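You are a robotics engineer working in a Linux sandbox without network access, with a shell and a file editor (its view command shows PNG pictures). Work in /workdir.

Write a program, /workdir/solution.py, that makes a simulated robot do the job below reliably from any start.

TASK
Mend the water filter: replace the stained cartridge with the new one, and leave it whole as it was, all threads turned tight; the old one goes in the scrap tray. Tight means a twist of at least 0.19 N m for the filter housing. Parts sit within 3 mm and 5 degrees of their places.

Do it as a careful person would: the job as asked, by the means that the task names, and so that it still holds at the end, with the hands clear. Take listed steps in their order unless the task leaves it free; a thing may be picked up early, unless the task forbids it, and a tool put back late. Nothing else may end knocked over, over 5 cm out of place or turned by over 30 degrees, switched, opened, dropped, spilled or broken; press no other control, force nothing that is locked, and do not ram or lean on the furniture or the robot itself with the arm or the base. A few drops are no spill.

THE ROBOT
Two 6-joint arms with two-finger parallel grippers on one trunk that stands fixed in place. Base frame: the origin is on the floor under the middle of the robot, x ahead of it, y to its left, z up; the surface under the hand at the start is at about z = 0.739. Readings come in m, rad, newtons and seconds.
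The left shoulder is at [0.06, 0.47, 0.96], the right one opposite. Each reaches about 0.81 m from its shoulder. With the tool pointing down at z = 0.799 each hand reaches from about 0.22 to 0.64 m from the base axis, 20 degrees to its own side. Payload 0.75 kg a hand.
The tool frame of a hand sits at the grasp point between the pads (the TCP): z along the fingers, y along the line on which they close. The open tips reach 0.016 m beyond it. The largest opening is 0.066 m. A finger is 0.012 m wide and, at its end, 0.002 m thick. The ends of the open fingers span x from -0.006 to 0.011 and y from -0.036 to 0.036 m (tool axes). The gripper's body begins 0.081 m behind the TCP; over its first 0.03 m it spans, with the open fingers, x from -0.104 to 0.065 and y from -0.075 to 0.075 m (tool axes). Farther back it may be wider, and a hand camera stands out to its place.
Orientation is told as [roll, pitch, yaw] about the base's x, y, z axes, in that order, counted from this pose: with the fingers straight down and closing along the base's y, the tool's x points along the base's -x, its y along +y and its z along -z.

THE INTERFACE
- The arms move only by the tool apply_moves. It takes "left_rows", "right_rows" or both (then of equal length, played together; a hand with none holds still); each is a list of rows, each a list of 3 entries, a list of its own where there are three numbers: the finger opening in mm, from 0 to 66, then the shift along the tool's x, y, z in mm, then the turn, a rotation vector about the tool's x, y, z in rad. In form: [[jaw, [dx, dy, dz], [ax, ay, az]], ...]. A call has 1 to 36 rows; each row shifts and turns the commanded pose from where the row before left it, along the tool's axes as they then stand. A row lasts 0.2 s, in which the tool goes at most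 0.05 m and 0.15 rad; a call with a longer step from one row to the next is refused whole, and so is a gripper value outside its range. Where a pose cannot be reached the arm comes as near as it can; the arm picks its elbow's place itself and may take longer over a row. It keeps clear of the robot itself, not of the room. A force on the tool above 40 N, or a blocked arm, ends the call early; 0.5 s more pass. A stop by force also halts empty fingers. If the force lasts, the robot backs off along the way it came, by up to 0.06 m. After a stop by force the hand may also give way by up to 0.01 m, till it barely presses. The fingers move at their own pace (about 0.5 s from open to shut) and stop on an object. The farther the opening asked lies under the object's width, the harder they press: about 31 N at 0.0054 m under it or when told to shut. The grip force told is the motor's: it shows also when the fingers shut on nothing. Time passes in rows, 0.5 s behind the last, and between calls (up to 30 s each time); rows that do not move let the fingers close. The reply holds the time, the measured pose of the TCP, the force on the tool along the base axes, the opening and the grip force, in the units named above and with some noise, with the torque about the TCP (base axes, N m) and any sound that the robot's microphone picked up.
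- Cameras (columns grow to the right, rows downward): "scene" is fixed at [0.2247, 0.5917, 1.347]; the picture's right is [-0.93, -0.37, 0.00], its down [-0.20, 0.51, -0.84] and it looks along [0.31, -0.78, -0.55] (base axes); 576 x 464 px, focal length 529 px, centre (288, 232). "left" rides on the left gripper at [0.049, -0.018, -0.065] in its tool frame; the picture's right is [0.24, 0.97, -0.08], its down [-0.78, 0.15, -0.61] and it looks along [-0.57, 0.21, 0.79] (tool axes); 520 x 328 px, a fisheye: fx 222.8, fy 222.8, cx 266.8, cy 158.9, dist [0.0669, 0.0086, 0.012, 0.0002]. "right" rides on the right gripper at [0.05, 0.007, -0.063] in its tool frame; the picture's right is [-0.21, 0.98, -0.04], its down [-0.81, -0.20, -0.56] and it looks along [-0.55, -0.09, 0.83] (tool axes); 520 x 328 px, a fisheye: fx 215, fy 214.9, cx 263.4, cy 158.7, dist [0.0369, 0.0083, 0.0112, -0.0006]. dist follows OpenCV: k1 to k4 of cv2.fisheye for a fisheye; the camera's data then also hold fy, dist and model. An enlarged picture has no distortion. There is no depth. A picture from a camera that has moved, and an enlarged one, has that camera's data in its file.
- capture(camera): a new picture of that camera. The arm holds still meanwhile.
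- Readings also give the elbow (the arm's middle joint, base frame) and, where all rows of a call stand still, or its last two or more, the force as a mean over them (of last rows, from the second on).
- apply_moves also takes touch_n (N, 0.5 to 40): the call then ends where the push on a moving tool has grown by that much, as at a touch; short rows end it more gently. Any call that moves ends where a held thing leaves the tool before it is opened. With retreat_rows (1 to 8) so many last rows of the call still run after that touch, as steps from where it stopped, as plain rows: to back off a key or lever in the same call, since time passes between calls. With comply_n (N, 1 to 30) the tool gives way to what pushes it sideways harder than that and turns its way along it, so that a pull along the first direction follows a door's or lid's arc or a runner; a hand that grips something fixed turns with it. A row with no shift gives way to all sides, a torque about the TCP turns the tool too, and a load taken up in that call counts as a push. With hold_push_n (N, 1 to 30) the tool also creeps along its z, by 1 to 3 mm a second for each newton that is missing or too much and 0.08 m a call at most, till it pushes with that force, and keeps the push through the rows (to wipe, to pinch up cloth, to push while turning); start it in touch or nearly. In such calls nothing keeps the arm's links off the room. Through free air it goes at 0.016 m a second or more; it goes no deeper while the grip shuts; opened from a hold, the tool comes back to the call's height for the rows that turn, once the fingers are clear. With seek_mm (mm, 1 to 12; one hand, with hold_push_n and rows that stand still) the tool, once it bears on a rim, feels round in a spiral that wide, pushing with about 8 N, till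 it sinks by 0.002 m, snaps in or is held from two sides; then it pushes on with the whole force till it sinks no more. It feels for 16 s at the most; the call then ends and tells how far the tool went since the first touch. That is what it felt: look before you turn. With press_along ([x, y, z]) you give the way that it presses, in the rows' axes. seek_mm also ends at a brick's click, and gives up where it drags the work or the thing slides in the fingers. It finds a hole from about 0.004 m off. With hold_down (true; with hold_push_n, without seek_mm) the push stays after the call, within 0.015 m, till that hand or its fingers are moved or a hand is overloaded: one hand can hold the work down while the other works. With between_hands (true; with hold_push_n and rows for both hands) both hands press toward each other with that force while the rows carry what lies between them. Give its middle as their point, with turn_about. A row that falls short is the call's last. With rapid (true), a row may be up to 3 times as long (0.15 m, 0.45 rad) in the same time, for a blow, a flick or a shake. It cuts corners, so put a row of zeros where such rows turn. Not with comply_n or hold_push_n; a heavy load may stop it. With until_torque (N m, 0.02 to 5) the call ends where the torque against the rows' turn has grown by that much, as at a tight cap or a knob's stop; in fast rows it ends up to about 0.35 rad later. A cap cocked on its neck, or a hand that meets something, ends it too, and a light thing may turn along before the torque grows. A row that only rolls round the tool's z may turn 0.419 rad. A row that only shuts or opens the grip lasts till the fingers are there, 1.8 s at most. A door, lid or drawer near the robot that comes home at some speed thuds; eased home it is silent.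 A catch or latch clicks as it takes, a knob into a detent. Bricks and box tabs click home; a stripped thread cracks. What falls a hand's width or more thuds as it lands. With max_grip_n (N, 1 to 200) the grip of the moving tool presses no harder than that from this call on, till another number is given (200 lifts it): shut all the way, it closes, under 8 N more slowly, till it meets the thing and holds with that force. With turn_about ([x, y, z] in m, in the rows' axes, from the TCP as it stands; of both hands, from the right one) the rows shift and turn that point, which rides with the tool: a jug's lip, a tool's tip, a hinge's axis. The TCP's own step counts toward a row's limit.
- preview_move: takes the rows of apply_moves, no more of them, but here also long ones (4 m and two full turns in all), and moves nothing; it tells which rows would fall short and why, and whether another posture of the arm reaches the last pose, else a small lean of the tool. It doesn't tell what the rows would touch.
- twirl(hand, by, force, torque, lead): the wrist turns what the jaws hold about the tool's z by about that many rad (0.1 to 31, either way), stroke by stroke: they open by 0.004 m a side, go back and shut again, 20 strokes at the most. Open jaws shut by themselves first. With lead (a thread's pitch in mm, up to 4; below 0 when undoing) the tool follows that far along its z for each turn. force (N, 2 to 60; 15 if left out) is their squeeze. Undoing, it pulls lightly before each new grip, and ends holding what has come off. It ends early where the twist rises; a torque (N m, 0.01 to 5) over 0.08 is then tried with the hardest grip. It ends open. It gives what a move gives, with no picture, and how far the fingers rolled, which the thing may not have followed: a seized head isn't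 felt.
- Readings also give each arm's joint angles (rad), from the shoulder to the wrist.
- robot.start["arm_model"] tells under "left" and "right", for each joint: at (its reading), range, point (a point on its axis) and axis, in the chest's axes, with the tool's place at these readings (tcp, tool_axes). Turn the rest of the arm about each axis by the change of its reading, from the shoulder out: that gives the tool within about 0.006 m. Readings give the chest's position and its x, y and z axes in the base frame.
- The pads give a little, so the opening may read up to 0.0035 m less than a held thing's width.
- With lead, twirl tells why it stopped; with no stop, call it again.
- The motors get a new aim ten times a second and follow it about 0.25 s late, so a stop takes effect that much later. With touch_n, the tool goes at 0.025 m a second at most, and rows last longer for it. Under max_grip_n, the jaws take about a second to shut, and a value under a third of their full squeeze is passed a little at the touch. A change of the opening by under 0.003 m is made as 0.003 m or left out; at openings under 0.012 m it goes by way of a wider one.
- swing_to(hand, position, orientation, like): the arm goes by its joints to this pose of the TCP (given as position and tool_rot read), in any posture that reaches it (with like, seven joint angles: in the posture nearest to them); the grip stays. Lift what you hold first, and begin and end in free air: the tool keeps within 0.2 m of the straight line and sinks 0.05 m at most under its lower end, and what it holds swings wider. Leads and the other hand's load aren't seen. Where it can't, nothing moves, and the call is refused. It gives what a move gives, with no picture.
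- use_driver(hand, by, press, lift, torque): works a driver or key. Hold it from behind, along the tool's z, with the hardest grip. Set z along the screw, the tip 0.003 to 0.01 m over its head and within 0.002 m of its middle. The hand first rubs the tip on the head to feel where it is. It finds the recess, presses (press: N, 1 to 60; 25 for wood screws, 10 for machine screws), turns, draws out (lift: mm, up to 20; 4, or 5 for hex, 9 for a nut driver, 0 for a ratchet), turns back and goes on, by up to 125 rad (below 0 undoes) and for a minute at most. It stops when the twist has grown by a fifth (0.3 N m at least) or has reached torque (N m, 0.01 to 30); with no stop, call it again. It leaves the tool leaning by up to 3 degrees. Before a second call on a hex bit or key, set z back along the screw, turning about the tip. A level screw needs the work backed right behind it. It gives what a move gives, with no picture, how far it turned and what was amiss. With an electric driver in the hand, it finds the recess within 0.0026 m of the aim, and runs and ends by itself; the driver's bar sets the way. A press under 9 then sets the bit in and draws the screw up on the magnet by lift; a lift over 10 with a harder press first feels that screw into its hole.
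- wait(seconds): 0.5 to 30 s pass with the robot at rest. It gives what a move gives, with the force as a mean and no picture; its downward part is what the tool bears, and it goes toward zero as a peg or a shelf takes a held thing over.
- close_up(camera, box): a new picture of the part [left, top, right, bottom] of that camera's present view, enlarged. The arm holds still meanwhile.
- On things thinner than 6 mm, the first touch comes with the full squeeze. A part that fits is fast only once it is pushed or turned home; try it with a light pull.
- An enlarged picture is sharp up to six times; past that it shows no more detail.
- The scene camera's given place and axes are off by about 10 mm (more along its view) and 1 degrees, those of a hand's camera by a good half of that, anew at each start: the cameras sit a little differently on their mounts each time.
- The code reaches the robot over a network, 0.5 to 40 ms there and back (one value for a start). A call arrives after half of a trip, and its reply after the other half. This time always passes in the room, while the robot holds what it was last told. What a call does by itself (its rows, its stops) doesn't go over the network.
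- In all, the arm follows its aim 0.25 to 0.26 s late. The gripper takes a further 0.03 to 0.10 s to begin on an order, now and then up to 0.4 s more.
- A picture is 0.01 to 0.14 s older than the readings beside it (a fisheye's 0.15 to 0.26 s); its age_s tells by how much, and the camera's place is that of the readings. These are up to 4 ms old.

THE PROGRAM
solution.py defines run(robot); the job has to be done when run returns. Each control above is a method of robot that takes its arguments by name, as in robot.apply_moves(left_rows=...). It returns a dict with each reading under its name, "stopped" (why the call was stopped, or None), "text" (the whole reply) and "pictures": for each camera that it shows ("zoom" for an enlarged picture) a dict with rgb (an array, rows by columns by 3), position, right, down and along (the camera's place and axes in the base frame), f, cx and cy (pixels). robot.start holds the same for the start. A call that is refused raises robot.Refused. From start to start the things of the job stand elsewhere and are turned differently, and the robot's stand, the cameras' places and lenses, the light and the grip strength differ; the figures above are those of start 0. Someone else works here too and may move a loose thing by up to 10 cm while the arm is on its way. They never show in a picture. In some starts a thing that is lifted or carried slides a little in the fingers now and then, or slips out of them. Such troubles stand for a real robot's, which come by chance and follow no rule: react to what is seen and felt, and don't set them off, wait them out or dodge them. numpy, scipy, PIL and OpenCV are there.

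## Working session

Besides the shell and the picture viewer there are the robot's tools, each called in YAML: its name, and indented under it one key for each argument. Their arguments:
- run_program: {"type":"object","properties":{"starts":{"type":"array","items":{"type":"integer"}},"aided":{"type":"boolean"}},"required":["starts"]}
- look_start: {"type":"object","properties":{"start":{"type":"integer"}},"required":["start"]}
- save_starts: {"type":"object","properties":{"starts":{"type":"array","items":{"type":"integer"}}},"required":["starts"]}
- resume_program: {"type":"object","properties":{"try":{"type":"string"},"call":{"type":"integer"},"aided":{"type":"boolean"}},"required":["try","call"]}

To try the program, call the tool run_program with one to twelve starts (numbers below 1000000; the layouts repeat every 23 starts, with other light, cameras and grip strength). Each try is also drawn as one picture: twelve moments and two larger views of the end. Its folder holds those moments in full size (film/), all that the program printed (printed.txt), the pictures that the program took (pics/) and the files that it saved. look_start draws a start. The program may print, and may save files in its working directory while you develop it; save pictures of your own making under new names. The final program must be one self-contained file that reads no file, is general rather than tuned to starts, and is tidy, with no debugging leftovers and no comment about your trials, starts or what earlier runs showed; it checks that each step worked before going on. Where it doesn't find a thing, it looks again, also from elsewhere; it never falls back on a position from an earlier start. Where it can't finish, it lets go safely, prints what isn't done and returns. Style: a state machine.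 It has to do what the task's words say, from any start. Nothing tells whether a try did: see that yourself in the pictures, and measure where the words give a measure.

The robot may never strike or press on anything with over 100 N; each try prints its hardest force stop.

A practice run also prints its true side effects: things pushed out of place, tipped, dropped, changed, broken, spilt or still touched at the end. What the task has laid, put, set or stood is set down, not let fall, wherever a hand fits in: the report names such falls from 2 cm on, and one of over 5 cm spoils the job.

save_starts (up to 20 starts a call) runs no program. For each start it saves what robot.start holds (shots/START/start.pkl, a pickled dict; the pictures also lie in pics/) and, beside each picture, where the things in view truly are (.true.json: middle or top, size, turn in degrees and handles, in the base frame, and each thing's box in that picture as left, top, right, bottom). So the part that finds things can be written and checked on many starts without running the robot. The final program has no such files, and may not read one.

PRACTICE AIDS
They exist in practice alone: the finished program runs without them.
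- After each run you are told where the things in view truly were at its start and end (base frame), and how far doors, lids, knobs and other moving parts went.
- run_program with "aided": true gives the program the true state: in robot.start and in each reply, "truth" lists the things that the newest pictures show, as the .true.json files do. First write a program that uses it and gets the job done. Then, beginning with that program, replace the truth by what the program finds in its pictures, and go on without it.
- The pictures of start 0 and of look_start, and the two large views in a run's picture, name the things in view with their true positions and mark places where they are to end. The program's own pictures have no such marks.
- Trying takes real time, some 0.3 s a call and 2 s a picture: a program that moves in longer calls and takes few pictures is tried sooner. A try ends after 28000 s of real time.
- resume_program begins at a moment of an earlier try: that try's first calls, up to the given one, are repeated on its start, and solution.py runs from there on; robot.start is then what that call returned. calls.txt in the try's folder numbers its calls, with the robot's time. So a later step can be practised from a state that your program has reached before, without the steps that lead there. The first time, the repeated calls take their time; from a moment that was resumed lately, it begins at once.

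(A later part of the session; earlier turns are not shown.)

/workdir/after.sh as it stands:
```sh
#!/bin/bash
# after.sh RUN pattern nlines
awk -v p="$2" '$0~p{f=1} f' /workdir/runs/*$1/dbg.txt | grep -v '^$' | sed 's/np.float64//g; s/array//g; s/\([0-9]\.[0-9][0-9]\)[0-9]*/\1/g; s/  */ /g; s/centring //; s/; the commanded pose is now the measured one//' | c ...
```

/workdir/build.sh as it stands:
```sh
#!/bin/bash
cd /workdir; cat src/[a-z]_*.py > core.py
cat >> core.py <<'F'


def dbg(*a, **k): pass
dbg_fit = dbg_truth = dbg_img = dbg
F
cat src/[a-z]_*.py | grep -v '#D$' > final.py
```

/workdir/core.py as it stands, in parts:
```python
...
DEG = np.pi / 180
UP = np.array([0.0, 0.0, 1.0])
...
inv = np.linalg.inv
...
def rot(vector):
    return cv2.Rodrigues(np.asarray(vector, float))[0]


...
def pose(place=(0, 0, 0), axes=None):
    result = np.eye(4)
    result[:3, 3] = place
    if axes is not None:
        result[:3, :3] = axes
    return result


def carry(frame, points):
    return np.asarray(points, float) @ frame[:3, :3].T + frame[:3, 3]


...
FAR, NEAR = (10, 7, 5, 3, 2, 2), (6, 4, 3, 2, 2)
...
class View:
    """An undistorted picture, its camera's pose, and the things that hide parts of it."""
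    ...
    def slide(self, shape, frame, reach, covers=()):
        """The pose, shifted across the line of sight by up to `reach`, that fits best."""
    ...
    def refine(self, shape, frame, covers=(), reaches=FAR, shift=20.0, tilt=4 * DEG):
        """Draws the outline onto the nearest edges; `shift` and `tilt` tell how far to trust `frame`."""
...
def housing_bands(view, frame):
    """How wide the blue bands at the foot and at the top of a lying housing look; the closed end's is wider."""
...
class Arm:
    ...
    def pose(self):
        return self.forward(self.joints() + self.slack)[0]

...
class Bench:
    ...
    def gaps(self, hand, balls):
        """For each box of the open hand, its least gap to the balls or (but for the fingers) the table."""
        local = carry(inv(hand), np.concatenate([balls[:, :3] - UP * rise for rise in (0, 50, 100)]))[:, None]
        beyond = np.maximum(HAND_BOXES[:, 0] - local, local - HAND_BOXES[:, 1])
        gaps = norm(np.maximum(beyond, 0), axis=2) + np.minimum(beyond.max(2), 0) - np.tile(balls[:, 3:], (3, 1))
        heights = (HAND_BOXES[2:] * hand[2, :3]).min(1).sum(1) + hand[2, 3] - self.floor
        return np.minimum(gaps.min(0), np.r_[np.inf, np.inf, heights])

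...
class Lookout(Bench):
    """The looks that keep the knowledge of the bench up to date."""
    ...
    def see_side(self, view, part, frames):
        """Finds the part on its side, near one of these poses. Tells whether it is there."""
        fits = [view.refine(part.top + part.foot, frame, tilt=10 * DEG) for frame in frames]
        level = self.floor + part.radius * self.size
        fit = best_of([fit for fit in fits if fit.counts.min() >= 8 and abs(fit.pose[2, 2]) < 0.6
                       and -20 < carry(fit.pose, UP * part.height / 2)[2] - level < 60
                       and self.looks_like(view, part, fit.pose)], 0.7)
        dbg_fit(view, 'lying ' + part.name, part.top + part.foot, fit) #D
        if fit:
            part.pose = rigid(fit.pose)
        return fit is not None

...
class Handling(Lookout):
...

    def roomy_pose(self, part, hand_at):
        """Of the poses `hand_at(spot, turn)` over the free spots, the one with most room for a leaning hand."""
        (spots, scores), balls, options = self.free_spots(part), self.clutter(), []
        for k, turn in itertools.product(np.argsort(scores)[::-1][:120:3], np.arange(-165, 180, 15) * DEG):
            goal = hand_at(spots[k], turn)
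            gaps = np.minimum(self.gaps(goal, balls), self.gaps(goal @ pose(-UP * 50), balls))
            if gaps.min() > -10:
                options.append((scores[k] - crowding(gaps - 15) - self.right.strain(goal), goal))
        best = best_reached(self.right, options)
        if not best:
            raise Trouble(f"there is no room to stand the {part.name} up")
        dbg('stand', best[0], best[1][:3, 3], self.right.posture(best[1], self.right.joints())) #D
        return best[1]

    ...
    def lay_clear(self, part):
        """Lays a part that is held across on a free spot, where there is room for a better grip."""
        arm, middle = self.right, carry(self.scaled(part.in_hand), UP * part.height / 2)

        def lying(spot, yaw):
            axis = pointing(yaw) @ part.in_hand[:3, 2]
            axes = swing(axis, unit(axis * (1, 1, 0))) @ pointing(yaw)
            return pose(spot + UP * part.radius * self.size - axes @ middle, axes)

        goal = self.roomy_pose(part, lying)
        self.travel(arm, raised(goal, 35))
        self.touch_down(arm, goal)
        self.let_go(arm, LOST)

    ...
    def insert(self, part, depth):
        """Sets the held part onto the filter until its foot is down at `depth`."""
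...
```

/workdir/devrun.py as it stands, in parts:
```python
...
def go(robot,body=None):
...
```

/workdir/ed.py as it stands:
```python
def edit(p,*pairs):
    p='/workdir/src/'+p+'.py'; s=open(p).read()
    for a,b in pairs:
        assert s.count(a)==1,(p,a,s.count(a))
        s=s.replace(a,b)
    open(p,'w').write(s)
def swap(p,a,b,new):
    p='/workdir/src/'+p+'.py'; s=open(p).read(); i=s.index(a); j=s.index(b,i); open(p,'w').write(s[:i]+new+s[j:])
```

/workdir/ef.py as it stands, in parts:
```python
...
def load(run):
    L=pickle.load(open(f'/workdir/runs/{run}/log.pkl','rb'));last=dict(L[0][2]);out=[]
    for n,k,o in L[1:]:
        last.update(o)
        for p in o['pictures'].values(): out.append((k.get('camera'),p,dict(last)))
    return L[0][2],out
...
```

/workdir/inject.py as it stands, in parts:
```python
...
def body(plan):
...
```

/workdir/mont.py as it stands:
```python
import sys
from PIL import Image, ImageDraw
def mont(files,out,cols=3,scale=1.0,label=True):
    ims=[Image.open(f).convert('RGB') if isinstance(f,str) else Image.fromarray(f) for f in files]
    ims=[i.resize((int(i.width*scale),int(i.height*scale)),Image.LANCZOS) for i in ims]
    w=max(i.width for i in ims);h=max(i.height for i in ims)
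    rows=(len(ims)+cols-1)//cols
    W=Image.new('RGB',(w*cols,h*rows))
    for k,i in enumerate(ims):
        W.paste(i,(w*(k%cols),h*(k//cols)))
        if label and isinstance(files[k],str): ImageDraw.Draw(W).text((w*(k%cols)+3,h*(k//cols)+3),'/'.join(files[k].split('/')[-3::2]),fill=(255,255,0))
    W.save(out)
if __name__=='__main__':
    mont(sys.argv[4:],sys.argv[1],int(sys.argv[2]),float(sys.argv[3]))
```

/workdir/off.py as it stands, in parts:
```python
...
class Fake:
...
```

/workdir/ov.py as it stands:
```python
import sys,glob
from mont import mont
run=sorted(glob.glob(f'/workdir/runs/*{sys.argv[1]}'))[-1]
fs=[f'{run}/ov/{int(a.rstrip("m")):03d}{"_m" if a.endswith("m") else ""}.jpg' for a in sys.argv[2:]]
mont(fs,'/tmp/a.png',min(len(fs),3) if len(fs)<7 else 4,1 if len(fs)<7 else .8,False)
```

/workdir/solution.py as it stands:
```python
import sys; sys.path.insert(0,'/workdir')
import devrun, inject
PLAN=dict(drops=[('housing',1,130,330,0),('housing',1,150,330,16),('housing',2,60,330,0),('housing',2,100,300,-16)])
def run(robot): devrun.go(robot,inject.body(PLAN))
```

```bash
cd /workdir && ./after.sh 031_start144 INJECTED 75 170
```

```text
Trouble INJECTED drop of housing after 117 mm
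 true filter housing [0.55, -0.14, 0.76] -15.0 90 [0.72, 0.80]
== recover 415.8
dropped housing foot [ 66.87 -160.34 105.77]
== search 421.5
 pic 75 search NONE
 pic 75 lying housing NONE
 pic 75 top housingFalse [0.1] [29] 
 pic 75 top housingFalse [0.29] [31] 
 pic 75 top housingFalse [0.07] [28] 
 pic 75 top housingFalse [0.43] [14] 
 pic 76 search NONE
 pic 76 lying housing [1. 1.] [26 13] 
 pic 77 lying housing [0.95 0.91] [41 44] 
found housing fallen over (([ 568.4 , -148.53, 757.69]), ([0.27, 0.96, 0. ]))
== take_fallen 429.9
grips [('right', ((-60.4), True, Grip(share=0.4, yaw=None, tilt=(-0.43), lean=(0.0), aside=(0.0), depth=6)))]
 pic 78 lying housing [0.93 1. ] [30 9] 
 grasp miss [-24.25 -1.26 -51.37] [-0.03 0.68 -0.11]
 pic 79 lying housing NONE
 pic 79 lying housing NONE
Trouble the housing is not seen where it was
== recover 438.8
== search 445.4
 pic 80 search NONE
 pic 80 lying housing [1. 1.] [27 17] 
 pic 81 lying housing [0.95 0.98] [40 46] 
found housing fallen over (([ 567.06, -148.99, 757.35]), ([ 0.27, 0.96, -0.01]))
== take_fallen 450.8
grips [('right', ((-61.5), True, Grip(share=0.4, yaw=None, tilt=(-0.43), lean=(0.12), aside=(0.0), depth=6)))]
 pic 82 lying housing [0.9 1. ] [29 15] 
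 grasp miss [-20.18 3.87 -46.85] [-0.2 0.35 -0.22]
 pic 83 lying housing NONE
 pic 83 lying housing NONE
Trouble the housing is not seen where it was
== recover 459.3
== search 465.8
 pic 84 search NONE
 pic 84 lying housing [1. 0.94] [27 16] 
 pic 85 lying housing [0.93 0.96] [40 46] 
found housing fallen over (([ 566.76, -148.51, 757.42]), ([ 0.27, 0.96, -0.01]))
== take_fallen 471.0
grips [('right', ((-62.0), True, Grip(share=0.4, yaw=None, tilt=(-0.43), lean=(0.12), aside=(0.0), depth=6)))]
 pic 86 lying housing [0.9 1. ] [30 14] 
 grasp miss [-19.16 5.68 -44.73] [-0.25 -0.76 -0.66]
 pic 87 lying housing [0.91 0.92] [32 36] 
 grasp miss [-2.34 -1.96 2.96] [0.39 1.47 0.46]
 pic 88 lying housing [0.97 0.91] [32 43] 
 grasp miss [0.61 0.96 1.03] [-0.21 -0.24 -0.01]
 true filter housing [0.55, -0.15, 0.80] -14.0 91 [0.76, 0.84]
== park 491.0
stand 11.42 [317.43 -65.1 766.24] (([ 1.17, 0.64, 1.72, -0.64, 0.73, 1.67]), (1.16))
-0.3/-0.4 1.9/1.3 1.7/0.1 1.0/0.4 1.9/1.1 2.9/2.4 5.1/4.2 7.6/4.3 10.0/10.6 true filter housing [0.32, -0.05, 0.76] -85.0 90 [0.72, 0.8]
== search 512.5
 pic 89 search NONE
 pic 89 lying housing [1. 1.] [27 17] 
 pic 90 lying housing [1. 1.] [35 47] 
found housing fallen over (([333.95, -56.42, 757.19]), ([1. , 0.07, 0.01]))
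== take_fallen 518.5
grips [('right', ((-28.7), True, Grip(share=0.4, yaw=None, tilt=(0.17), lean=(-0.38), aside=(0.0), depth=6)))]
 pic 91 lying housing [1. 1.] [29 45] 
 grasp miss [ 5.22 -13.15 -49.41] [-0.47 -0.58 0.34]
 pic 92 lying housing [0.97 1. ] [36 63] 
 grasp miss [ 0.12 -1.96 0.84] [ 0.14 -0.18 -0.22]
 pic 93 lying housing [1. 1.] [36 62] 
 grasp miss [ 0.04 0.05 -1.05] [-0.03 0.02 0.07]
 true filter housing [0.32, -0.05, 0.81] -83.0 91 [0.77, 0.84]
== park 539.6
stand -46.73 [ 354.7 -221.35 783.06] (([ 0.23, 0.97, 1.63, 1.08, 1.68, -2.67]), (-2.61))
-1.3/0.9 -0.5/-0.2 -0.7/-0.6 -0.5/0.9 0.7/4.3 3.0/8.6 pic 94 top housingTrue [1.] [71] 
 true filter housing [0.34, -0.21, 0.80] -13.0 0 [0.73, 0.86]
== fit_cap 570.2
 pic 95 filter [0. 0.98] [ 0 159] 
 pic 95 top capTrue [0. 0.99] [ 0 92] 
seated [-0.38 0.09 -0.27]
```

```bash
cd /workdir && python3 ov.py 031_start144 78 79 83 87 && cat src/c_vision.py
```

```text
# ------------------------------------------------------------------ vision

COLOURS = {"blue": (-0.6, -0.4, 1.0), "navy": (-0.7, -0.47, 1.0), "dark": (-0.3, -0.4, -0.3),
           "grey": (0.1, -1.2, 0.7), "drab": (0.8, -1.6, 0.75), "white": (0.9, -0.6, 0.4), "red": (1.0, -1.0, 0.0)}
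FAR, NEAR = (10, 7, 5, 3, 2, 2), (6, 4, 3, 2, 2)


def within(polygon, pixels, margin):
    """Which pixels lie in the convex hull of `polygon`, widened by `margin`."""
    hull = cv2.convexHull(polygon.astype(np.float32))[:, 0].astype(float)
    sides = np.roll(hull, -1, 0) - hull
    normals = sides[:, ::-1] * (1, -1) / (norm(sides, axis=1)[:, None] + 1e-9)
    return (pixels @ normals.T - (hull * normals).sum(1) < margin).all(1)


class Fit:
    """A fitted pose; for each piece, its visible outline points and the share of them on an edge."""

    def __init__(self, frame, shares, counts):
        self.pose, self.shares, self.counts = frame, np.array(shares), np.array(counts)

    def good(self, share=0.6, count=8):
        """Whether enough is in sight, and each piece that is in plain sight fits."""
        judged = self.counts >= count
        return bool(self.counts[judged].sum() >= 2 * count and self.shares[judged].min() >= share)

    def support(self):
        return self.shares @ self.counts


class View:
    """An undistorted picture, its camera's pose, and the things that hide parts of it."""

    def __init__(self, picture, camera=None):
        self.rgb = np.asarray(picture["rgb"], np.float32)
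        self.focal = picture["f"]
        self.centre = np.array([picture["cx"], picture["cy"]]) - 0.5
        if camera is None:
            axes = np.array([picture["right"], picture["down"], picture["along"]]).T
            camera = pose(1000 * np.array(picture["position"]), rot(rotvec(axes)))
        self.camera = camera
        self.covers = []
        self._layers = {}

    def layer(self, colour, blur=0.8):
        if (colour, blur) not in self._layers:
            mixed = self.rgb @ np.array(COLOURS[colour], np.float32)
            self._layers[colour, blur] = cv2.GaussianBlur(mixed, (0, 0), blur)
        return self._layers[colour, blur]

    def tint(self, colour):
        """A colour's layer, whatever the brightness."""
        return self.layer(colour) / (15 - 3 * self.layer("dark"))

    def pixels(self, points):
        local = (points - self.camera[:3, 3]) @ self.camera[:3, :3]
        return self.centre + self.focal * local[..., :2] / np.maximum(local[..., 2:], 5.0)

    def shows(self, pixels, covers=()):
        seen = ((pixels > 4) & (pixels < np.array(self.rgb.shape[1::-1]) - 5)).all(1)
        for polygon in itertools.chain(self.covers, covers):
            seen &= ~within(polygon, pixels, 4)
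        return seen

    @staticmethod
    def sample(layer, pixels):
        return map_coordinates(layer, [pixels[..., 1], pixels[..., 0]], order=1, mode="nearest")

    def outline(self, shape, frame, covers=(), gap=4.0):
        """For each piece, the visible points of its outline and their outward normals."""
        drawn = [self.pixels(carry(frame, piece.corners)) for piece in shape]
        result = []
        for rank, (piece, corners) in enumerate(zip(shape, drawn)):
            starts = cv2.convexHull(corners.astype(np.float32), returnPoints=False).ravel()
            ends = np.roll(starts, -1)
            sides = corners[ends] - corners[starts]
            lengths = norm(sides, axis=1) + 1e-9
            run = np.r_[0, np.cumsum(lengths)]
            step = np.clip(gap, run[-1] / 600, run[-1] / 48)
            along = np.arange(step / 2, run[-1], step)
            k = np.searchsorted(run, along) - 1
            part = ((along - run[k]) / lengths[k])[:, None]
            points = piece.corners[starts[k]] * (1 - part) + piece.corners[ends[k]] * part
            normals = sides[k, ::-1] * (1, -1) / lengths[k, None]
            in_front = [np.concatenate(drawn[:rank])] if rank else []
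            keep = self.shows(self.pixels(carry(frame, points)), [*covers, *in_front])
            keep &= piece.crisp[starts[k]] | piece.crisp[ends[k]]
            result.append((points[keep], normals[keep]))
        return result

    def edges(self, colour, pixels, normals, reach):
        """How far along each normal the colour ends, and whether it clearly does."""
        steps = np.arange(-reach - 2, reach + 2.01, 0.5)
        across = np.array([-1.5, 0, 1.5])[:, None] * (normals[:, ::-1] * (-1, 1))[:, None, None]
        probes = pixels[:, None, None] + steps[:, None, None] * normals[:, None, None] + across
        profile = self.sample(self.layer(colour), probes).mean(2)
        drop = profile[:, :-6] - profile[:, 6:]
        rows = np.arange(len(pixels))
        k = np.clip(drop.argmax(1), 1, drop.shape[1] - 2)
        before, peak, after = drop[rows, k - 1], drop[rows, k], drop[rows, k + 1]
        clear = (peak > 4) & (peak >= before) & (peak >= after)
        shift = 0.25 * (before - after) / np.minimum(before - 2 * peak + after, -1e-6)
        return np.where(clear, steps[k + 3] + shift, 0.0), clear

    def contrast(self, shape, frames, covers=()):
        """How well the outline meets edges at each of many poses near the first one."""
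        frames = np.asarray(frames)
        total = np.zeros(len(frames))
        for piece, (points, normals) in zip(shape, self.outline(shape, frames[0], covers)):
            moved = points @ frames[:, :3, :3].transpose(0, 2, 1) + frames[:, None, :3, 3]
            pixels, layer = self.pixels(moved), self.layer(piece.colour, 1.5)
            drop = self.sample(layer, pixels - 2.5 * normals) - self.sample(layer, pixels + 2.5 * normals)
            total += np.clip(drop, 0, 12).sum(1) / (len(points) + 8)
        return total

    def slide(self, shape, frame, reach, covers=()):
        """The pose, shifted across the line of sight by up to `reach`, that fits best."""
        sight = carry(frame, corners_of(shape).mean(0)) - self.camera[:3, 3]
        axes = swing(UP, unit(sight) * np.sign(sight[2]))
        count = min(int(reach / (2.5 * norm(sight) / self.focal)) + 1, 25)
        grid = np.linspace(-reach, reach, 2 * count + 1)
        frames = [frame] + [pose(axes @ (x, y, 0)) @ frame for x in grid for y in grid]
        return frames[self.contrast(shape, frames, covers).argmax()]

    def refine(self, shape, frame, covers=(), reaches=FAR, shift=20.0, tilt=4 * DEG):
        """Draws the outline onto the nearest edges; `shift` and `tilt` tell how far to trust `frame`."""
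        pivot = carry(frame, corners_of(shape).mean(0))
        spread = np.r_[np.ones(3) * shift, np.ones(3) * tilt]

        def moved(change):
            change = change * spread
            return pose(change[:3]) @ about(pivot, rot(change[3:])) @ frame

        def measure(change, reach):
            found = []
            for piece, (points, normals) in zip(shape, self.outline(shape, moved(change), covers)):
                pixels = self.pixels(carry(moved(change), points))
                found.append((points, normals, pixels, *self.edges(piece.colour, pixels, normals, reach)))
            return found

        change = np.zeros(6)
        for reach in reaches:
            points, normals, pixels, offsets, clear = map(np.concatenate, zip(*measure(change, reach)))
            for _ in range(3):
                misses = np.array([((self.pixels(carry(moved(change + nudge), points)) - pixels) * normals).sum(1)
                                   - offsets for nudge in np.r_[np.zeros((1, 6)), 1e-4 * np.eye(6)]])
                slopes = (misses[1:] - misses[0]) / 1e-4
                weights = clear / (1 + (5 * misses[0] / reach) ** 2) / (0.4 * reach) ** 2
                change = change - np.linalg.solve((slopes * weights) @ slopes.T + np.eye(6),
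                                                  (slopes * weights) @ misses[0] + change)
        hits = [clear & (abs(offsets) < 1.0) for *_, offsets, clear in measure(change, 3)]
        return Fit(moved(change), [hit.sum() / max(len(hit), 1) for hit in hits], [len(hit) for hit in hits])

    def plan(self, layer, height, area, step):
        """A layer as seen from straight above, had all of it the given height."""
        xs, ys = np.arange(area[0], area[1], step), np.arange(area[2], area[3], step)
        points = np.stack([*np.meshgrid(xs, ys, indexing="ij"), np.full((len(xs), len(ys)), height)], -1)
        pixels = self.pixels(points)
        seen = self.shows(pixels.reshape(-1, 2)).reshape(pixels.shape[:2])
        return self.sample(layer, pixels), seen, points

    def discs(self, colour, radius, height, area, most=5):
        """The likeliest middles of level discs of about this radius and height."""
        step = radius / 12
        level, seen, points = self.plan(self.layer(colour), height, area, step)
        slopes = np.array(np.gradient(cv2.GaussianBlur(level, (0, 0), 0.8)))
        slopes = slopes * seen / (norm(slopes, axis=0) + 3)
        offsets = np.mgrid[-18:19, -18:19]
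        distance = norm(offsets, axis=0) + 1e-9
        radii = np.arange(10.0, 15.1, 0.5)
        scores = []
        for r in radii:
            ring = np.exp(-(distance - r) ** 2)
            scores.append(-sum(cv2.filter2D(slope, -1, ring * offset / distance / ring.sum(),
                                            borderType=cv2.BORDER_CONSTANT)
                               for slope, offset in zip(slopes, offsets)))
        best, which = np.max(scores, 0), np.argmax(scores, 0)
        eye, found = self.camera[:3, 3], []
        while len(found) < most and best.max() > 0.2:
            at = np.unravel_index(best.argmax(), best.shape)
            found.append(eye + (points[at] - eye) * 12 / radii[which[at]])
            best[norm(points - points[at], axis=2) < 0.6 * radius] = 0
        return found


def fit_ends(view, top, foot, frame, lean=8 * DEG):
    """Fits both ends of a housing or cartridge whose top lies about as `frame` says."""
    frame = view.refine(top, frame, reaches=(8, 5, 3, 2), tilt=0.5 * DEG).pose
    middle = carry(frame, corners_of(top).mean(0))
    grid = np.linspace(-lean, lean, 31)
    frames = [frame] + [about(middle, rot(rigid(frame)[:3, :2] @ (x, y))) @ frame for x in grid for y in grid]
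    lid = view.pixels(carry(frame, corners_of(top)))
    return view.refine(top + foot, frames[view.contrast(foot, frames, [lid]).argmax()], reaches=NEAR)


def around(frame, reach):
    """The square area around a pose."""
    x, y = frame[:2, 3]
    return x - reach, x + reach, y - reach, y + reach


def best_of(fits, share=0.6, count=8):
    return max((fit for fit in fits if fit.good(share, count)), key=Fit.support, default=None)


def find_filter(view, shape, size, floor, area):
    """The best fit of the closed filter in the area, or None."""
    height = corners_of(HOUSING_TOP)[:, 2].max()
    for top in view.discs("blue", 29 * size, floor + (DECK + height) * size, area):
        housing = fit_ends(view, HOUSING_TOP, HOUSING_FOOT, pose(top - UP * height * size) @ sized(size))
        if housing.shares[0] < 0.6:
            continue
        frames = [housing.pose @ pose(-UP * DECK, rot(UP * yaw)) for yaw in np.arange(0, 360, 3) * DEG]
        covers = [view.pixels(carry(housing.pose, corners_of(HOUSING_TOP + HOUSING_FOOT)))]
        scores = [view.contrast(BLOCK, [frame], covers)[0] for frame in frames]
        fit = best_of([view.refine(shape, frames[k], reaches=reaches)
                       for k in np.argsort(scores)[-4:] for reaches in (FAR, NEAR)], count=15)
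        if fit:
            return fit
    return None


def find_moved(view, shape, frame, covers=()):
    """The best fit of something that was shoved over the table from `frame`, or None."""
    frames = [view.slide(shape, frame @ pose(axes=rot(UP * yaw)), 120.0, covers)
              for yaw in np.arange(-42, 43, 7) * DEG]
    return best_of([view.refine(shape, frame, covers) for frame in frames], count=20)


def lying_guesses(view, radius, length, band, height, area, step=3.0, most=5):
    """The likeliest poses of a lying round part with a blue band at each end, either way round."""
    level, seen, points = view.plan(view.tint("blue"), height, area, step)
    blue = np.clip(level / 0.16, 0, 1) * seen
    offsets = step * np.mgrid[-32:33, -32:33]
    yaws, scores = np.arange(0, 180, 6) * DEG, []
    for yaw in yaws:
        along, across = np.tensordot(rot(-UP * yaw)[:2, :2], offsets, 1)
        near = (abs(along) < length / 2 + 20) & (abs(across) < radius + 12)
        masks = [(abs(end * along - (length - band) / 2) < band / 2 + 2) & (abs(across) < radius) for end in (1, -1)]
        *inside, outside = (cv2.filter2D(blue, -1, mask / mask.sum(), borderType=cv2.BORDER_CONSTANT)
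                            for mask in masks + [near & ~np.any(masks, 0)])
        scores.append(np.min(inside, 0) - outside)
    scores, found = np.array(scores), []
    while len(found) < 2 * most and scores.max() > 0.08:
        k, *at = np.unravel_index(scores.argmax(), scores.shape)
        middle, axis = points[tuple(at)], heading(yaws[k])
        found += [pose(middle - way * length / 2, swing(UP, way)) for way in (axis, -axis)]
        alike = abs(np.sin(yaws - yaws[k])) < 0.5
        scores[alike[:, None, None] & (norm(points - middle, axis=2) < 25)] = 0
    return found


def housing_bands(view, frame):
    """How wide the blue bands at the foot and at the top of a lying housing look; the closed end's is wider."""
    facing = bearing(carry(inv(frame), view.camera[:3, 3]))
    flanks = np.array([28.5 * heading(facing + side * angle * DEG) for side in (1, -1) for angle in (40, 50, 60, 70)])
    depths, widths = np.arange(15, 30, 0.25), []
    for heights in (depths, corners_of(HOUSING_TOP)[:, 2].max() - depths):
        points = carry(frame, flanks[:, None] + np.outer(heights, UP))
        profile = view.sample(view.tint("blue"), view.pixels(points)).mean(0)
        widths.append(depths[4 + (profile[:-8] - profile[8:]).argmax()])
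    return widths


def looks_grey(view, frame):
    """Whether the disc at `frame` has the cap's dull colour."""
    face = view.pixels(carry(frame, lathe(*[(r, SKIRT_TOP / 2) for r in (11, 16, 21)])))
    return np.percentile(abs(view.sample(view.tint("blue"), face) - 0.01), 80) < 0.07


def looks_hollow(view, frame):
    """Whether a dark wall runs inside the rim of the face at `frame`, as on the cap's open side."""
    rings = np.array([view.sample(view.layer("dark"), view.pixels(carry(frame, lathe((r, 0)))))
                      for r in (22.2, 21.6, 20, 19.5, 19, 18.5)])
    return np.percentile(1 - rings[2:].max(0) / rings[:2].mean(0), 65) > 0.17


def free_table(view, base, size, area, step=3.0):
    """The visible points of the area, and how far inside the bare table each lies (below 0: outside)."""
    layers = [view.plan(cv2.GaussianBlur(view.rgb[..., k], (0, 0), 1.0), base[2, 3], area, step) for k in range(3)]
    _, seen, points = layers[0]
    shade = cv2.GaussianBlur(np.log(np.dstack([layer[0] for layer in layers]) + 8), (0, 0), 0.8)
    tint = shade - shade.mean(2, keepdims=True)
    gap = beside_block(carry(inv(base), points) / size)
    beside = seen & (gap > 10) & (gap < 50)
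    steep = norm(np.gradient(shade, axis=(0, 1)), axis=0).max(2) > 0.03
    bare = seen & (gap > 0) & ~steep & (norm(tint - np.median(tint[beside], 0), axis=2) < 0.12)
    bare = cv2.medianBlur(bare.astype(np.uint8), 3)
    labels = cv2.connectedComponents(bare, connectivity=4)[1]
    table = labels == np.bincount(labels[beside], minlength=2)[1:].argmax() + 1
    inside, outside = (cv2.distanceTransform(np.pad(mask, 1).astype(np.uint8), cv2.DIST_L2, 5)[1:-1, 1:-1]
                       for mask in (table, seen & ~table))
    dbg_img(np.clip(128 + (inside - outside) * 5, 0, 255)[::-1, ::-1]) #D
    picked = seen[::4, ::4]
    return points[::4, ::4][picked], step * (inside - outside)[::4, ::4][picked]


def find_tray(view, floor, area, step=2.0):
    """The red tray's pose, length and width, and whether all of it is in sight; or None."""
    level, seen, points = view.plan(view.tint("red"), floor + TRAY_RIM, area, step)
    red = cv2.morphologyEx((seen & (level > 0.17)).astype(np.uint8), cv2.MORPH_CLOSE, np.ones((11, 11)))
    count, labels, stats, _ = cv2.connectedComponentsWithStats(red)
    if count < 2 or stats[1:, cv2.CC_STAT_AREA].max() * step ** 2 < 4000:
        return None
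    tray = labels == stats[1:, cv2.CC_STAT_AREA].argmax() + 1
    (x, y), sides, angle = cv2.minAreaRect(points[tray][:, :2].astype(np.float32))
    whole = seen[cv2.dilate(tray.astype(np.uint8), np.ones((5, 5))) > 0].all()
    yaw = (angle + 90 * (sides[1] > sides[0])) * DEG
    return pose((x, y, floor), rot(UP * yaw)), max(sides), min(sides), whole
```

View /tmp/a.png

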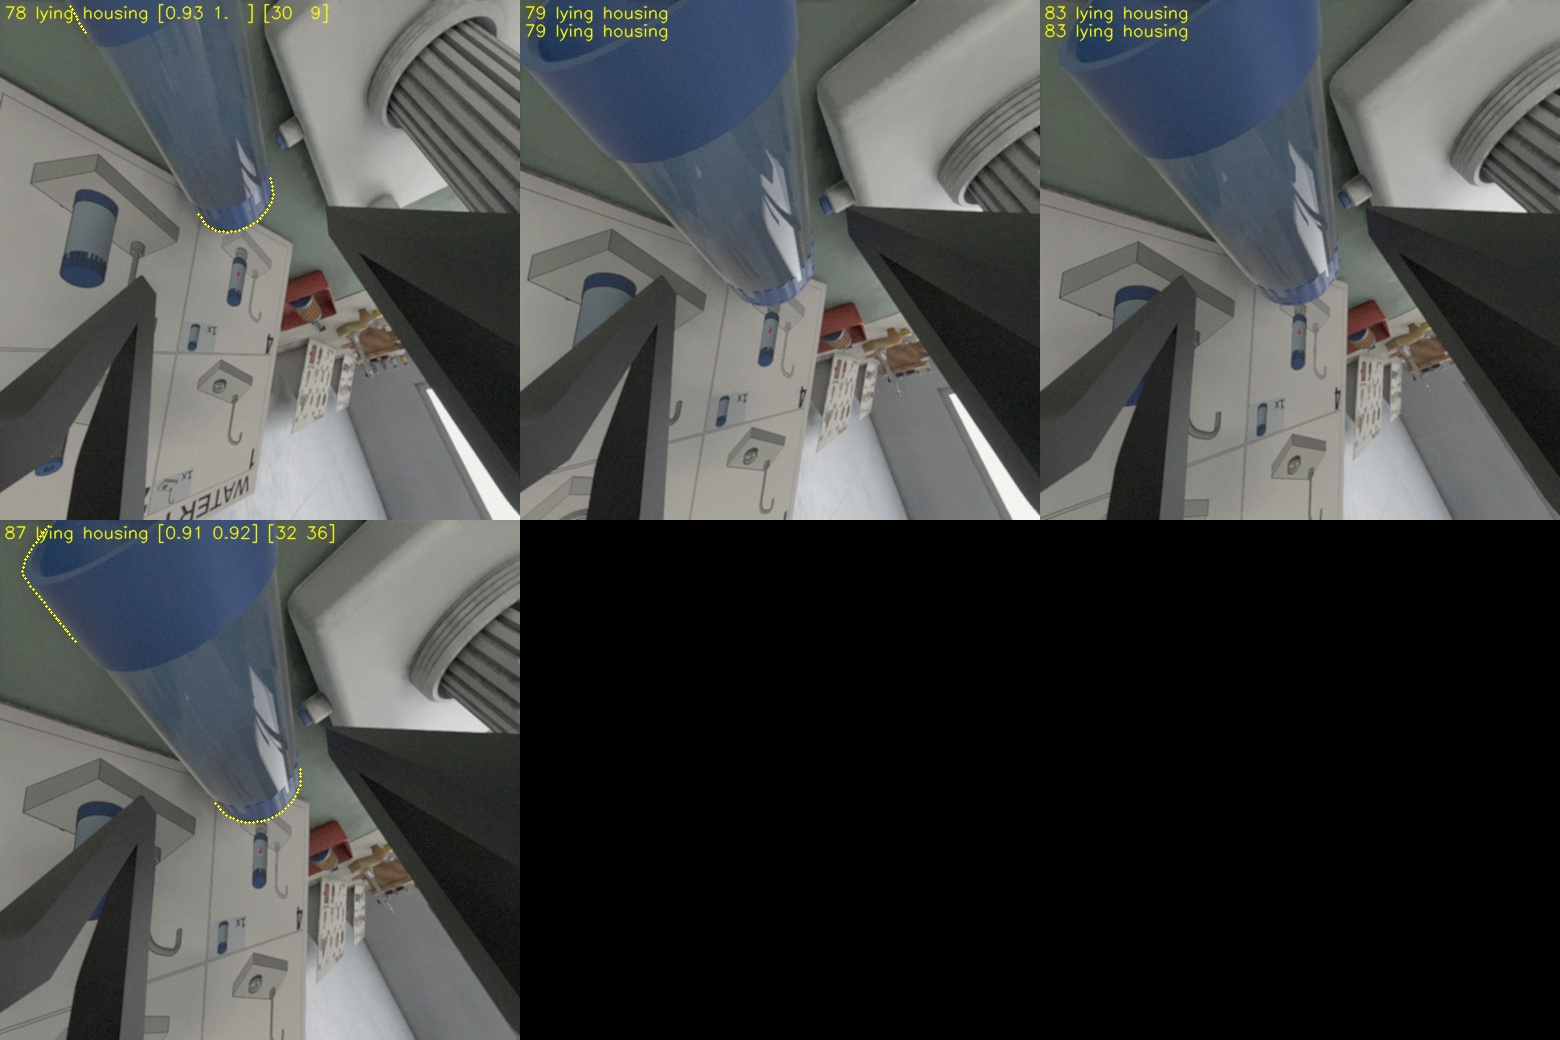

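```bash
cd /workdir && cat > t1.py <<'E'
from off import *
import core
run='031_start144'
fits=pickle.load(open(f'runs/{run}/fits.pkl','rb')); F=Fake(run)
B=Lookout(F); B.size=1.008; B.floor=727
for a,b in ((78,79),(82,83),(86,87),(76,77),(89,90),(91,92)):
    n,t,shape,frame,cam,cov=[f for f in fits if f[0]==a and 'lying' in f[1]][-1]
    va=View(F.pics[a][2]['pictures']['zoom']); vb=View(F.pics[b][2]['pictures']['zoom'])
    vb.camera=vb.camera@inv(va.camera)@cam; vb.covers=cov
    P=B.housing
    for st in (frame,vb.slide(P.top+P.foot,frame,25.)):
        f=vb.refine(P.top+P.foot,st,tilt=10*DEG)
        print(b,f.shares,f.counts,housing_bands(vb,f.pose),carry(inv(f.pose),vb.camera[:3,3]))
E
python3 t1.py
```

```text
79 [0.97 0.4 ] [32 42] [np.float64(21.75), np.float64(22.0)] [ -6.44 -92.86 -13.29]
79 [0.97 0.41] [31 46] [np.float64(18.0), np.float64(25.25)] [ -5.26 -83.67 -19.22]
83 [0.97 0.55] [31 42] [np.float64(19.0), np.float64(28.0)] [ 21.55 -84.58 -17.99]
83 [0.97 0.55] [31 42] [np.float64(19.0), np.float64(28.0)] [ 21.55 -84.58 -17.99]
87 [0.94 0.89] [31 36] [np.float64(21.5), np.float64(26.5)] [ 41.73 -81.6  -14.16]
87 [0.94 0.89] [32 35] [np.float64(21.5), np.float64(26.5)] [ 43.16 -80.86 -14.14]
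77 [1.   0.91] [17 44] [np.float64(20.5), np.float64(25.75)] [-181.96 -320.17 -110.29]
77 [1.   0.91] [17 44] [np.float64(20.5), np.float64(25.75)] [-181.96 -320.17 -110.29]
90 [1. 1.] [35 47] [np.float64(20.0), np.float64(25.0)] [ 236.86 -250.76  -33.6 ]
90 [1. 1.] [35 47] [np.float64(20.0), np.float64(25.0)] [ 236.86 -250.76  -33.6 ]
92 [0.97 1.  ] [36 63] [np.float64(19.5), np.float64(25.25)] [  16.85 -122.67   17.  ]
92 [0.97 1.  ] [36 63] [np.float64(19.5), np.float64(25.25)] [  16.85 -122.67   17.  ]
```

```bash
cd /workdir && sed -i 's/f=vb.refine(P.top+P.foot,st,tilt=10\*DEG)/f=vb.refine(P.top+P.foot,st,reaches=(24,16)+FAR,tilt=10*DEG)/' t1.py && python3 t1.py
```

```text
79 [1.   0.83] [32 30] [np.float64(21.25), np.float64(25.25)] [ -4.28 -83.54 -15.29]
79 [1.   0.48] [31 42] [np.float64(19.5), np.float64(25.25)] [-13.13 -82.91 -17.56]
83 [0.94 0.92] [31 38] [np.float64(21.5), np.float64(26.75)] [ 24.22 -84.45 -14.95]
83 [0.94 0.92] [31 38] [np.float64(21.5), np.float64(26.75)] [ 24.22 -84.45 -14.95]
87 [0.94 0.92] [32 36] [np.float64(21.5), np.float64(26.5)] [ 42.68 -81.21 -14.11]
87 [0.94 0.89] [32 35] [np.float64(21.5), np.float64(27.0)] [ 43.34 -80.72 -14.2 ]
77 [1.   0.91] [17 44] [np.float64(20.5), np.float64(25.75)] [-169.94 -326.9  -109.85]
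77 [1.   0.91] [17 44] [np.float64(20.5), np.float64(25.75)] [-169.94 -326.9  -109.85]
90 [1. 1.] [35 47] [np.float64(20.0), np.float64(25.0)] [ 236.86 -250.75  -33.6 ]
90 [1. 1.] [35 47] [np.float64(20.0), np.float64(25.0)] [ 236.86 -250.75  -33.6 ]
92 [0.97 1.  ] [36 63] [np.float64(19.5), np.float64(25.25)] [  16.83 -122.67   17.  ]
92 [0.97 1.  ] [36 63] [np.float64(19.5), np.float64(25.25)] [  16.83 -122.67   17.  ]
```

```bash
cd /workdir && python3 - <<'E'
from ed import *
edit('g_hands',
('''    def roomy_pose(self, part, hand_at):
        """Of the poses `hand_at(spot, turn)` over the free spots, the one with most room for a leaning hand."""
''','''    def roomy_pose(self, part, hand_at, then=pose(-UP * 50)):
        """Of the poses `hand_at(spot, turn)` over the free spots, the one with most room, also for the step `then`."""
'''),
('self.gaps(goal @ pose(-UP * 50), balls))','self.gaps(goal @ then, balls))'),
('''        goal = self.roomy_pose(part, lying)
''','''        goal = self.roomy_pose(part, lying, pose(axes=rot([0, 30 * DEG + np.arcsin(part.in_hand[2, 2]), 0])))
'''),
('there is no room to stand the {part.name} up','there is no room to put the {part.name} down'))
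edit('f_cell',
('''        fits = [view.refine(part.top + part.foot, frame, tilt=10 * DEG) for frame in frames]
''','''        fits = [view.refine(part.top + part.foot, frame, reaches=reaches, tilt=10 * DEG)
                for frame in frames for reaches in (FAR, (24, 16) + FAR)]
'''))
E
./build.sh; cat > injsol.py <<'E'
import sys; sys.path.insert(0,'/workdir')
import devrun, inject
PLAN=dict(drops=[('old',1,25,200,0),('old',1,60,200,16),('old',1,200,420,0),('old',1,420,900,0),('old',1,420,700,0)],until='fit_cap')
def run(robot): devrun.go(robot,inject.body(PLAN))
E
cp injsol.py solution.py
```

```text
(no output)
```

run_program:
  starts: [148,149,161,162,163,164,165,166]
  aided: true

```text
start 148: the program ran to its end; ended at 367 s after 275 calls; force stops 0; side effects: wf old was dropped, not set down; picture: runs/032_start148/film.png
truly, at the start (base frame, m): new cartridge middle [0.284, -0.213, 0.808], turned 32.0 degrees; centring cap middle [0.431, -0.064, 0.907], turned -99.0 degrees; filter housing middle [0.431, -0.064, 0.858], turned -99.0 degrees; stained cartridge middle [0.431, -0.064, 0.845], turned -99.0 degrees; scrap top [0.56, 0.241, 0.753], turned -102.0 degrees; water filter middle [0.45, -0.001, 0.854], turned -99.0 degrees
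truly, at the end (base frame, m): new cartridge middle [0.431, -0.064, 0.845], turned 31.0 degrees; centring cap middle [0.531, -0.216, 0.762], turned -118.0 degrees; filter housing middle [0.376, -0.299, 0.821], turned 109.0 degrees; stained cartridge middle [0.554, 0.244, 0.775], turned -12.0 degrees; scrap top [0.56, 0.241, 0.753], turned -102.0 degrees; water filter middle [0.45, -0.001, 0.854], turned -99.0 degrees; leaflet middle [0.722, -0.092, 0.875], turned -90.0 degrees; scrap tray middle [0.56, 0.241, 0.766], turned -102.0 degrees; thrust collar middle [0.402, 0.515, 0.755], turned -44.0 degrees; top nut middle [0.46, 0.528, 0.759], turned -44.0 degrees
scrap_old: INJECTED drop of old after 651 mm
REACHED

start 149: the program ran to its end; ended at 412 s after 330 calls; force stops 0; side effects: none; picture: runs/032_start149/film.png
truly, at the start (base frame, m): new cartridge middle [0.482, -0.308, 0.79], turned 85.0 degrees; centring cap middle [0.434, -0.108, 0.882], turned -100.0 degrees; filter housing middle [0.434, -0.108, 0.836], turned -100.0 degrees; stained cartridge middle [0.434, -0.108, 0.824], turned -100.0 degrees; scrap top [0.529, 0.176, 0.74], turned -83.0 degrees; water filter middle [0.452, -0.049, 0.833], turned -100.0 degrees; scrap tray middle [0.529, 0.176, 0.753], turned -83.0 degrees
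truly, at the end (base frame, m): new cartridge middle [0.482, -0.308, 0.79], turned 85.0 degrees; centring cap middle [0.341, -0.243, 0.747], turned -104.0 degrees; filter housing middle [0.323, -0.006, 0.802], turned 141.0 degrees; stained cartridge middle [0.326, -0.339, 0.79], turned -118.0 degrees; scrap top [0.529, 0.176, 0.74], turned -83.0 degrees; water filter middle [0.452, -0.05, 0.833], turned -100.0 degrees; scrap tray middle [0.529, 0.176, 0.753], turned -83.0 degrees; top nut middle [0.468, 0.424, 0.746], turned -122.0 degrees
hand_over: INJECTED drop of old after 142 mm
hand_over: the right arm cannot reach [ 423.  -88. 1043.]
hand_over: the right arm cannot reach [ 423.  -88. 1043.]
hand_over: the right arm cannot reach [ 423.  -88. 1043.]
hand_over: the right arm cannot reach [ 423.  -88. 1043.]
hand_over: the right arm cannot reach [ 423.  -88. 1043.]
hand_over: the right arm cannot reach [ 423.  -88. 1043.]
hand_over: the right arm cannot reach [ 423.  -88. 1043.]
hand_over: the right arm cannot reach [ 423.  -88. 1043.]
hand_over: the right arm cannot reach [ 423.  -88. 1043.]
hand_over: the right arm cannot reach [ 423.  -88. 1043.]
hand_over: the right arm cannot reach [ 423.  -88. 1043.]
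hand_over: the right arm cannot reach [ 423.  -88. 1043.]
hand_over: the right arm cannot reach [ 423.  -88. 1043.]
hand_over: the right arm cannot reach [ 423.  -88. 1043.]
hand_over: the right arm cannot reach [ 423.  -88. 1043.]
hand_over: the right arm cannot reach [ 423.  -88. 1043.]
hand_over: the right arm cannot reach [ 423.  -88. 1043.]
END False ['standing on the table', 'standing on the table', 'standing on the table', 'standing on the table']

start 161: the program ran to its end; ended at 415 s after 308 calls; force stops 0; side effects: none; picture: runs/032_start161/film.png
truly, at the start (base frame, m): new cartridge middle [0.537, -0.31, 0.793], turned -6.0 degrees; filter housing middle [0.458, -0.142, 0.838], turned -104.0 degrees; stained cartridge middle [0.458, -0.142, 0.826], turned -104.0 degrees; scrap top [0.566, 0.132, 0.743], turned -92.0 degrees; water filter middle [0.481, -0.087, 0.835], turned -104.0 degrees; scrap tray middle [0.566, 0.132, 0.757], turned -92.0 degrees; top nut middle [0.442, 0.423, 0.749], turned -125.0 degrees
truly, at the end (base frame, m): new cartridge middle [0.458, -0.142, 0.826], turned 14.0 degrees; centring cap middle [0.373, -0.29, 0.75], turned -112.0 degrees; filter housing middle [0.48, -0.408, 0.804], turned 85.0 degrees; stained cartridge middle [0.544, 0.13, 0.763], turned -2.0 degrees; scrap top [0.566, 0.132, 0.743], turned -92.0 degrees; water filter middle [0.481, -0.087, 0.835], turned -104.0 degrees; scrap tray middle [0.566, 0.132, 0.757], turned -92.0 degrees; leaflet middle [0.777, 0.004, 0.865], turned -92.0 degrees; top nut middle [0.442, 0.423, 0.749], turned -125.0 degrees; thrust collar middle [0.504, 0.472, 0.745], turned -133.0 degrees; ring burr middle [0.433, 0.535, 0.75],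 turned -41.0 degrees; crank grip middle [0.603, 0.41, 0.757], turned -73.0 degrees
hand_over: INJECTED drop of old after 129 mm
REACHED

start 162: the program ran to its end; ended at 420 s after 313 calls; force stops 0; side effects: none; picture: runs/032_start162/film.png
truly, at the start (base frame, m): new cartridge middle [0.459, -0.201, 0.796], turned -101.0 degrees; filter housing middle [0.463, -0.073, 0.842], turned -92.0 degrees; stained cartridge middle [0.463, -0.073, 0.83], turned -92.0 degrees; scrap top [0.447, 0.217, 0.746], turned -90.0 degrees; scrap tray middle [0.447, 0.217, 0.76], turned -90.0 degrees; water filter middle [0.474, -0.012, 0.839], turned -92.0 degrees
truly, at the end (base frame, m): new cartridge middle [0.463, -0.075, 0.83], turned -90.0 degrees; centring cap middle [0.329, -0.307, 0.753], turned -107.0 degrees; filter housing middle [0.543, -0.305, 0.808], turned 100.0 degrees; stained cartridge middle [0.434, 0.214, 0.766], turned 0.0 degrees; scrap top [0.447, 0.217, 0.746], turned -90.0 degrees; water filter middle [0.476, -0.015, 0.839], turned -94.0 degrees; leaflet middle [0.735, -0.042, 0.864], turned -95.0 degrees; scrap tray middle [0.447, 0.217, 0.76], turned -90.0 degrees; top nut middle [0.439, 0.468, 0.751], turned -78.0 degrees; thrust collar middle [0.45, 0.539, 0.747], turned -39.0 degrees
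hand_over: INJECTED drop of old after 72 mm
REACHED

start 163: the program ran to its end; ended at 368 s after 274 calls; force stops 0; side effects: wf old was dropped, not set down; picture: runs/032_start163/film.png
truly, at the start (base frame, m): new cartridge middle [0.56, -0.259, 0.79], turned -85.0 degrees; filter housing middle [0.45, -0.116, 0.835], turned -67.0 degrees; stained cartridge middle [0.45, -0.116, 0.823], turned -67.0 degrees; scrap top [0.432, 0.159, 0.741], turned -95.0 degrees; water filter middle [0.434, -0.058, 0.832], turned -67.0 degrees; scrap tray middle [0.432, 0.159, 0.755], turned -95.0 degrees; leaflet middle [0.747, -0.154, 0.872], turned -87.0 degrees
truly, at the end (base frame, m): new cartridge middle [0.45, -0.116, 0.823], turned -65.0 degrees; centring cap middle [0.409, -0.352, 0.748], turned -91.0 degrees; filter housing middle [0.313, -0.197, 0.802], turned 156.0 degrees; stained cartridge middle [0.432, 0.156, 0.761], turned -4.0 degrees; scrap top [0.432, 0.159, 0.741], turned -95.0 degrees; water filter middle [0.434, -0.058, 0.832], turned -67.0 degrees; leaflet middle [0.747, -0.154, 0.872], turned -87.0 degrees; scrap tray middle [0.432, 0.159, 0.755], turned -95.0 degrees; top nut middle [0.378, 0.392, 0.746], turned -107.0 degrees; crank grip middle [0.428, 0.457, 0.756], turned -120.0 degrees; thrust collar middle [0.354, 0.514, 0.742], turned -145.0 degrees; crank middle [0.552, 0.449, 0.752], turned -89.0 degrees
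scrap_old: INJECTED drop of old after 639 mm
REACHED

start 164: the program ran to its end; ended at 421 s after 320 calls; force stops 0; side effects: none; picture: runs/032_start164/film.png
truly, at the start (base frame, m): new cartridge middle [0.281, -0.22, 0.786], turned -78.0 degrees; filter housing middle [0.371, -0.132, 0.831], turned -92.0 degrees; stained cartridge middle [0.371, -0.132, 0.819], turned -92.0 degrees; scrap top [0.489, 0.16, 0.737], turned -81.0 degrees; water filter middle [0.381, -0.073, 0.828], turned -92.0 degrees; scrap tray middle [0.489, 0.16, 0.751], turned -81.0 degrees; leaflet middle [0.613, -0.211, 0.858], turned -88.0 degrees
truly, at the end (base frame, m): new cartridge middle [0.371, -0.131, 0.819], turned -80.0 degrees; centring cap middle [0.323, -0.392, 0.744], turned -117.0 degrees; filter housing middle [0.442, -0.273, 0.798], turned 108.0 degrees; stained cartridge middle [0.483, 0.159, 0.757], turned 9.0 degrees; scrap top [0.489, 0.16, 0.737], turned -81.0 degrees; water filter middle [0.381, -0.073, 0.828], turned -92.0 degrees; leaflet middle [0.613, -0.211, 0.858], turned -88.0 degrees; scrap tray middle [0.489, 0.16, 0.751], turned -81.0 degrees; top nut middle [0.456, 0.4, 0.741], turned -82.0 degrees; thrust collar middle [0.378, 0.448, 0.738], turned -84.0 degrees; crank grip middle [0.5, 0.492, 0.752], turned -98.0 degrees
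hand_over: INJECTED drop of old after 186 mm
REACHED

start 165: the program ran to its end; ended at 436 s after 319 calls; force stops 0; side effects: none; picture: runs/032_start165/film.png
truly, at the start (base frame, m): new cartridge middle [0.551, -0.317, 0.797], turned -87.0 degrees; filter housing middle [0.43, -0.136, 0.847], turned -104.0 degrees; stained cartridge middle [0.43, -0.136, 0.833], turned -104.0 degrees; scrap top [0.546, 0.155, 0.742], turned -92.0 degrees; water filter middle [0.455, -0.074, 0.843], turned -104.0 degrees; scrap tray middle [0.546, 0.155, 0.756], turned -92.0 degrees
truly, at the end (base frame, m): new cartridge middle [0.43, -0.136, 0.833], turned -62.0 degrees; centring cap middle [0.308, -0.274, 0.75], turned -104.0 degrees; filter housing middle [0.449, -0.371, 0.81], turned 45.0 degrees; stained cartridge middle [0.539, 0.152, 0.763], turned -2.0 degrees; scrap top [0.546, 0.155, 0.742], turned -92.0 degrees; water filter middle [0.455, -0.074, 0.843], turned -104.0 degrees; scrap tray middle [0.546, 0.155, 0.756], turned -92.0 degrees; leaflet middle [0.779, -0.044, 0.866], turned -97.0 degrees; thrust collar middle [0.475, 0.477, 0.743], turned -125.0 degrees
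take_housing: the housing is still on its thread
REACHED

start 166: the program ran to its end; ended at 480 s after 354 calls; force stops 0; side effects: wf old was dropped, not set down; picture: runs/032_start166/film.png
truly, at the start (base frame, m): new cartridge middle [0.459, -0.221, 0.79], turned 56.0 degrees; filter housing middle [0.382, -0.095, 0.839], turned -102.0 degrees; stained cartridge middle [0.382, -0.095, 0.826], turned -102.0 degrees; scrap top [0.443, 0.188, 0.735], turned -79.0 degrees; water filter middle [0.405, -0.033, 0.835], turned -102.0 degrees; scrap tray middle [0.443, 0.188, 0.748], turned -79.0 degrees; sample bag middle [0.568, -0.5, 0.818]
truly, at the end (base frame, m): new cartridge middle [0.383, -0.094, 0.826], turned 73.0 degrees; centring cap middle [0.337, -0.341, 0.743], turned -117.0 degrees; filter housing middle [0.511, -0.326, 0.802], turned 92.0 degrees; stained cartridge middle [0.346, -0.255, 0.753], turned 123.0 degrees; scrap top [0.443, 0.188, 0.735], turned -79.0 degrees; water filter middle [0.405, -0.033, 0.835], turned -102.0 degrees; scrap tray middle [0.443, 0.188, 0.748], turned -79.0 degrees; leaflet middle [0.715, 0.068, 0.866], turned -88.0 degrees; top nut middle [0.324, 0.479, 0.741], turned -67.0 degrees; thrust collar middle [0.321, 0.538, 0.737], turned -76.0 degrees; crank middle [0.5, 0.487, 0.745], turned -81.0 degrees
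hand_over: INJECTED drop of old after 119 mm
hand_over: the stained cartridge is not seen where it was
REACHED
```

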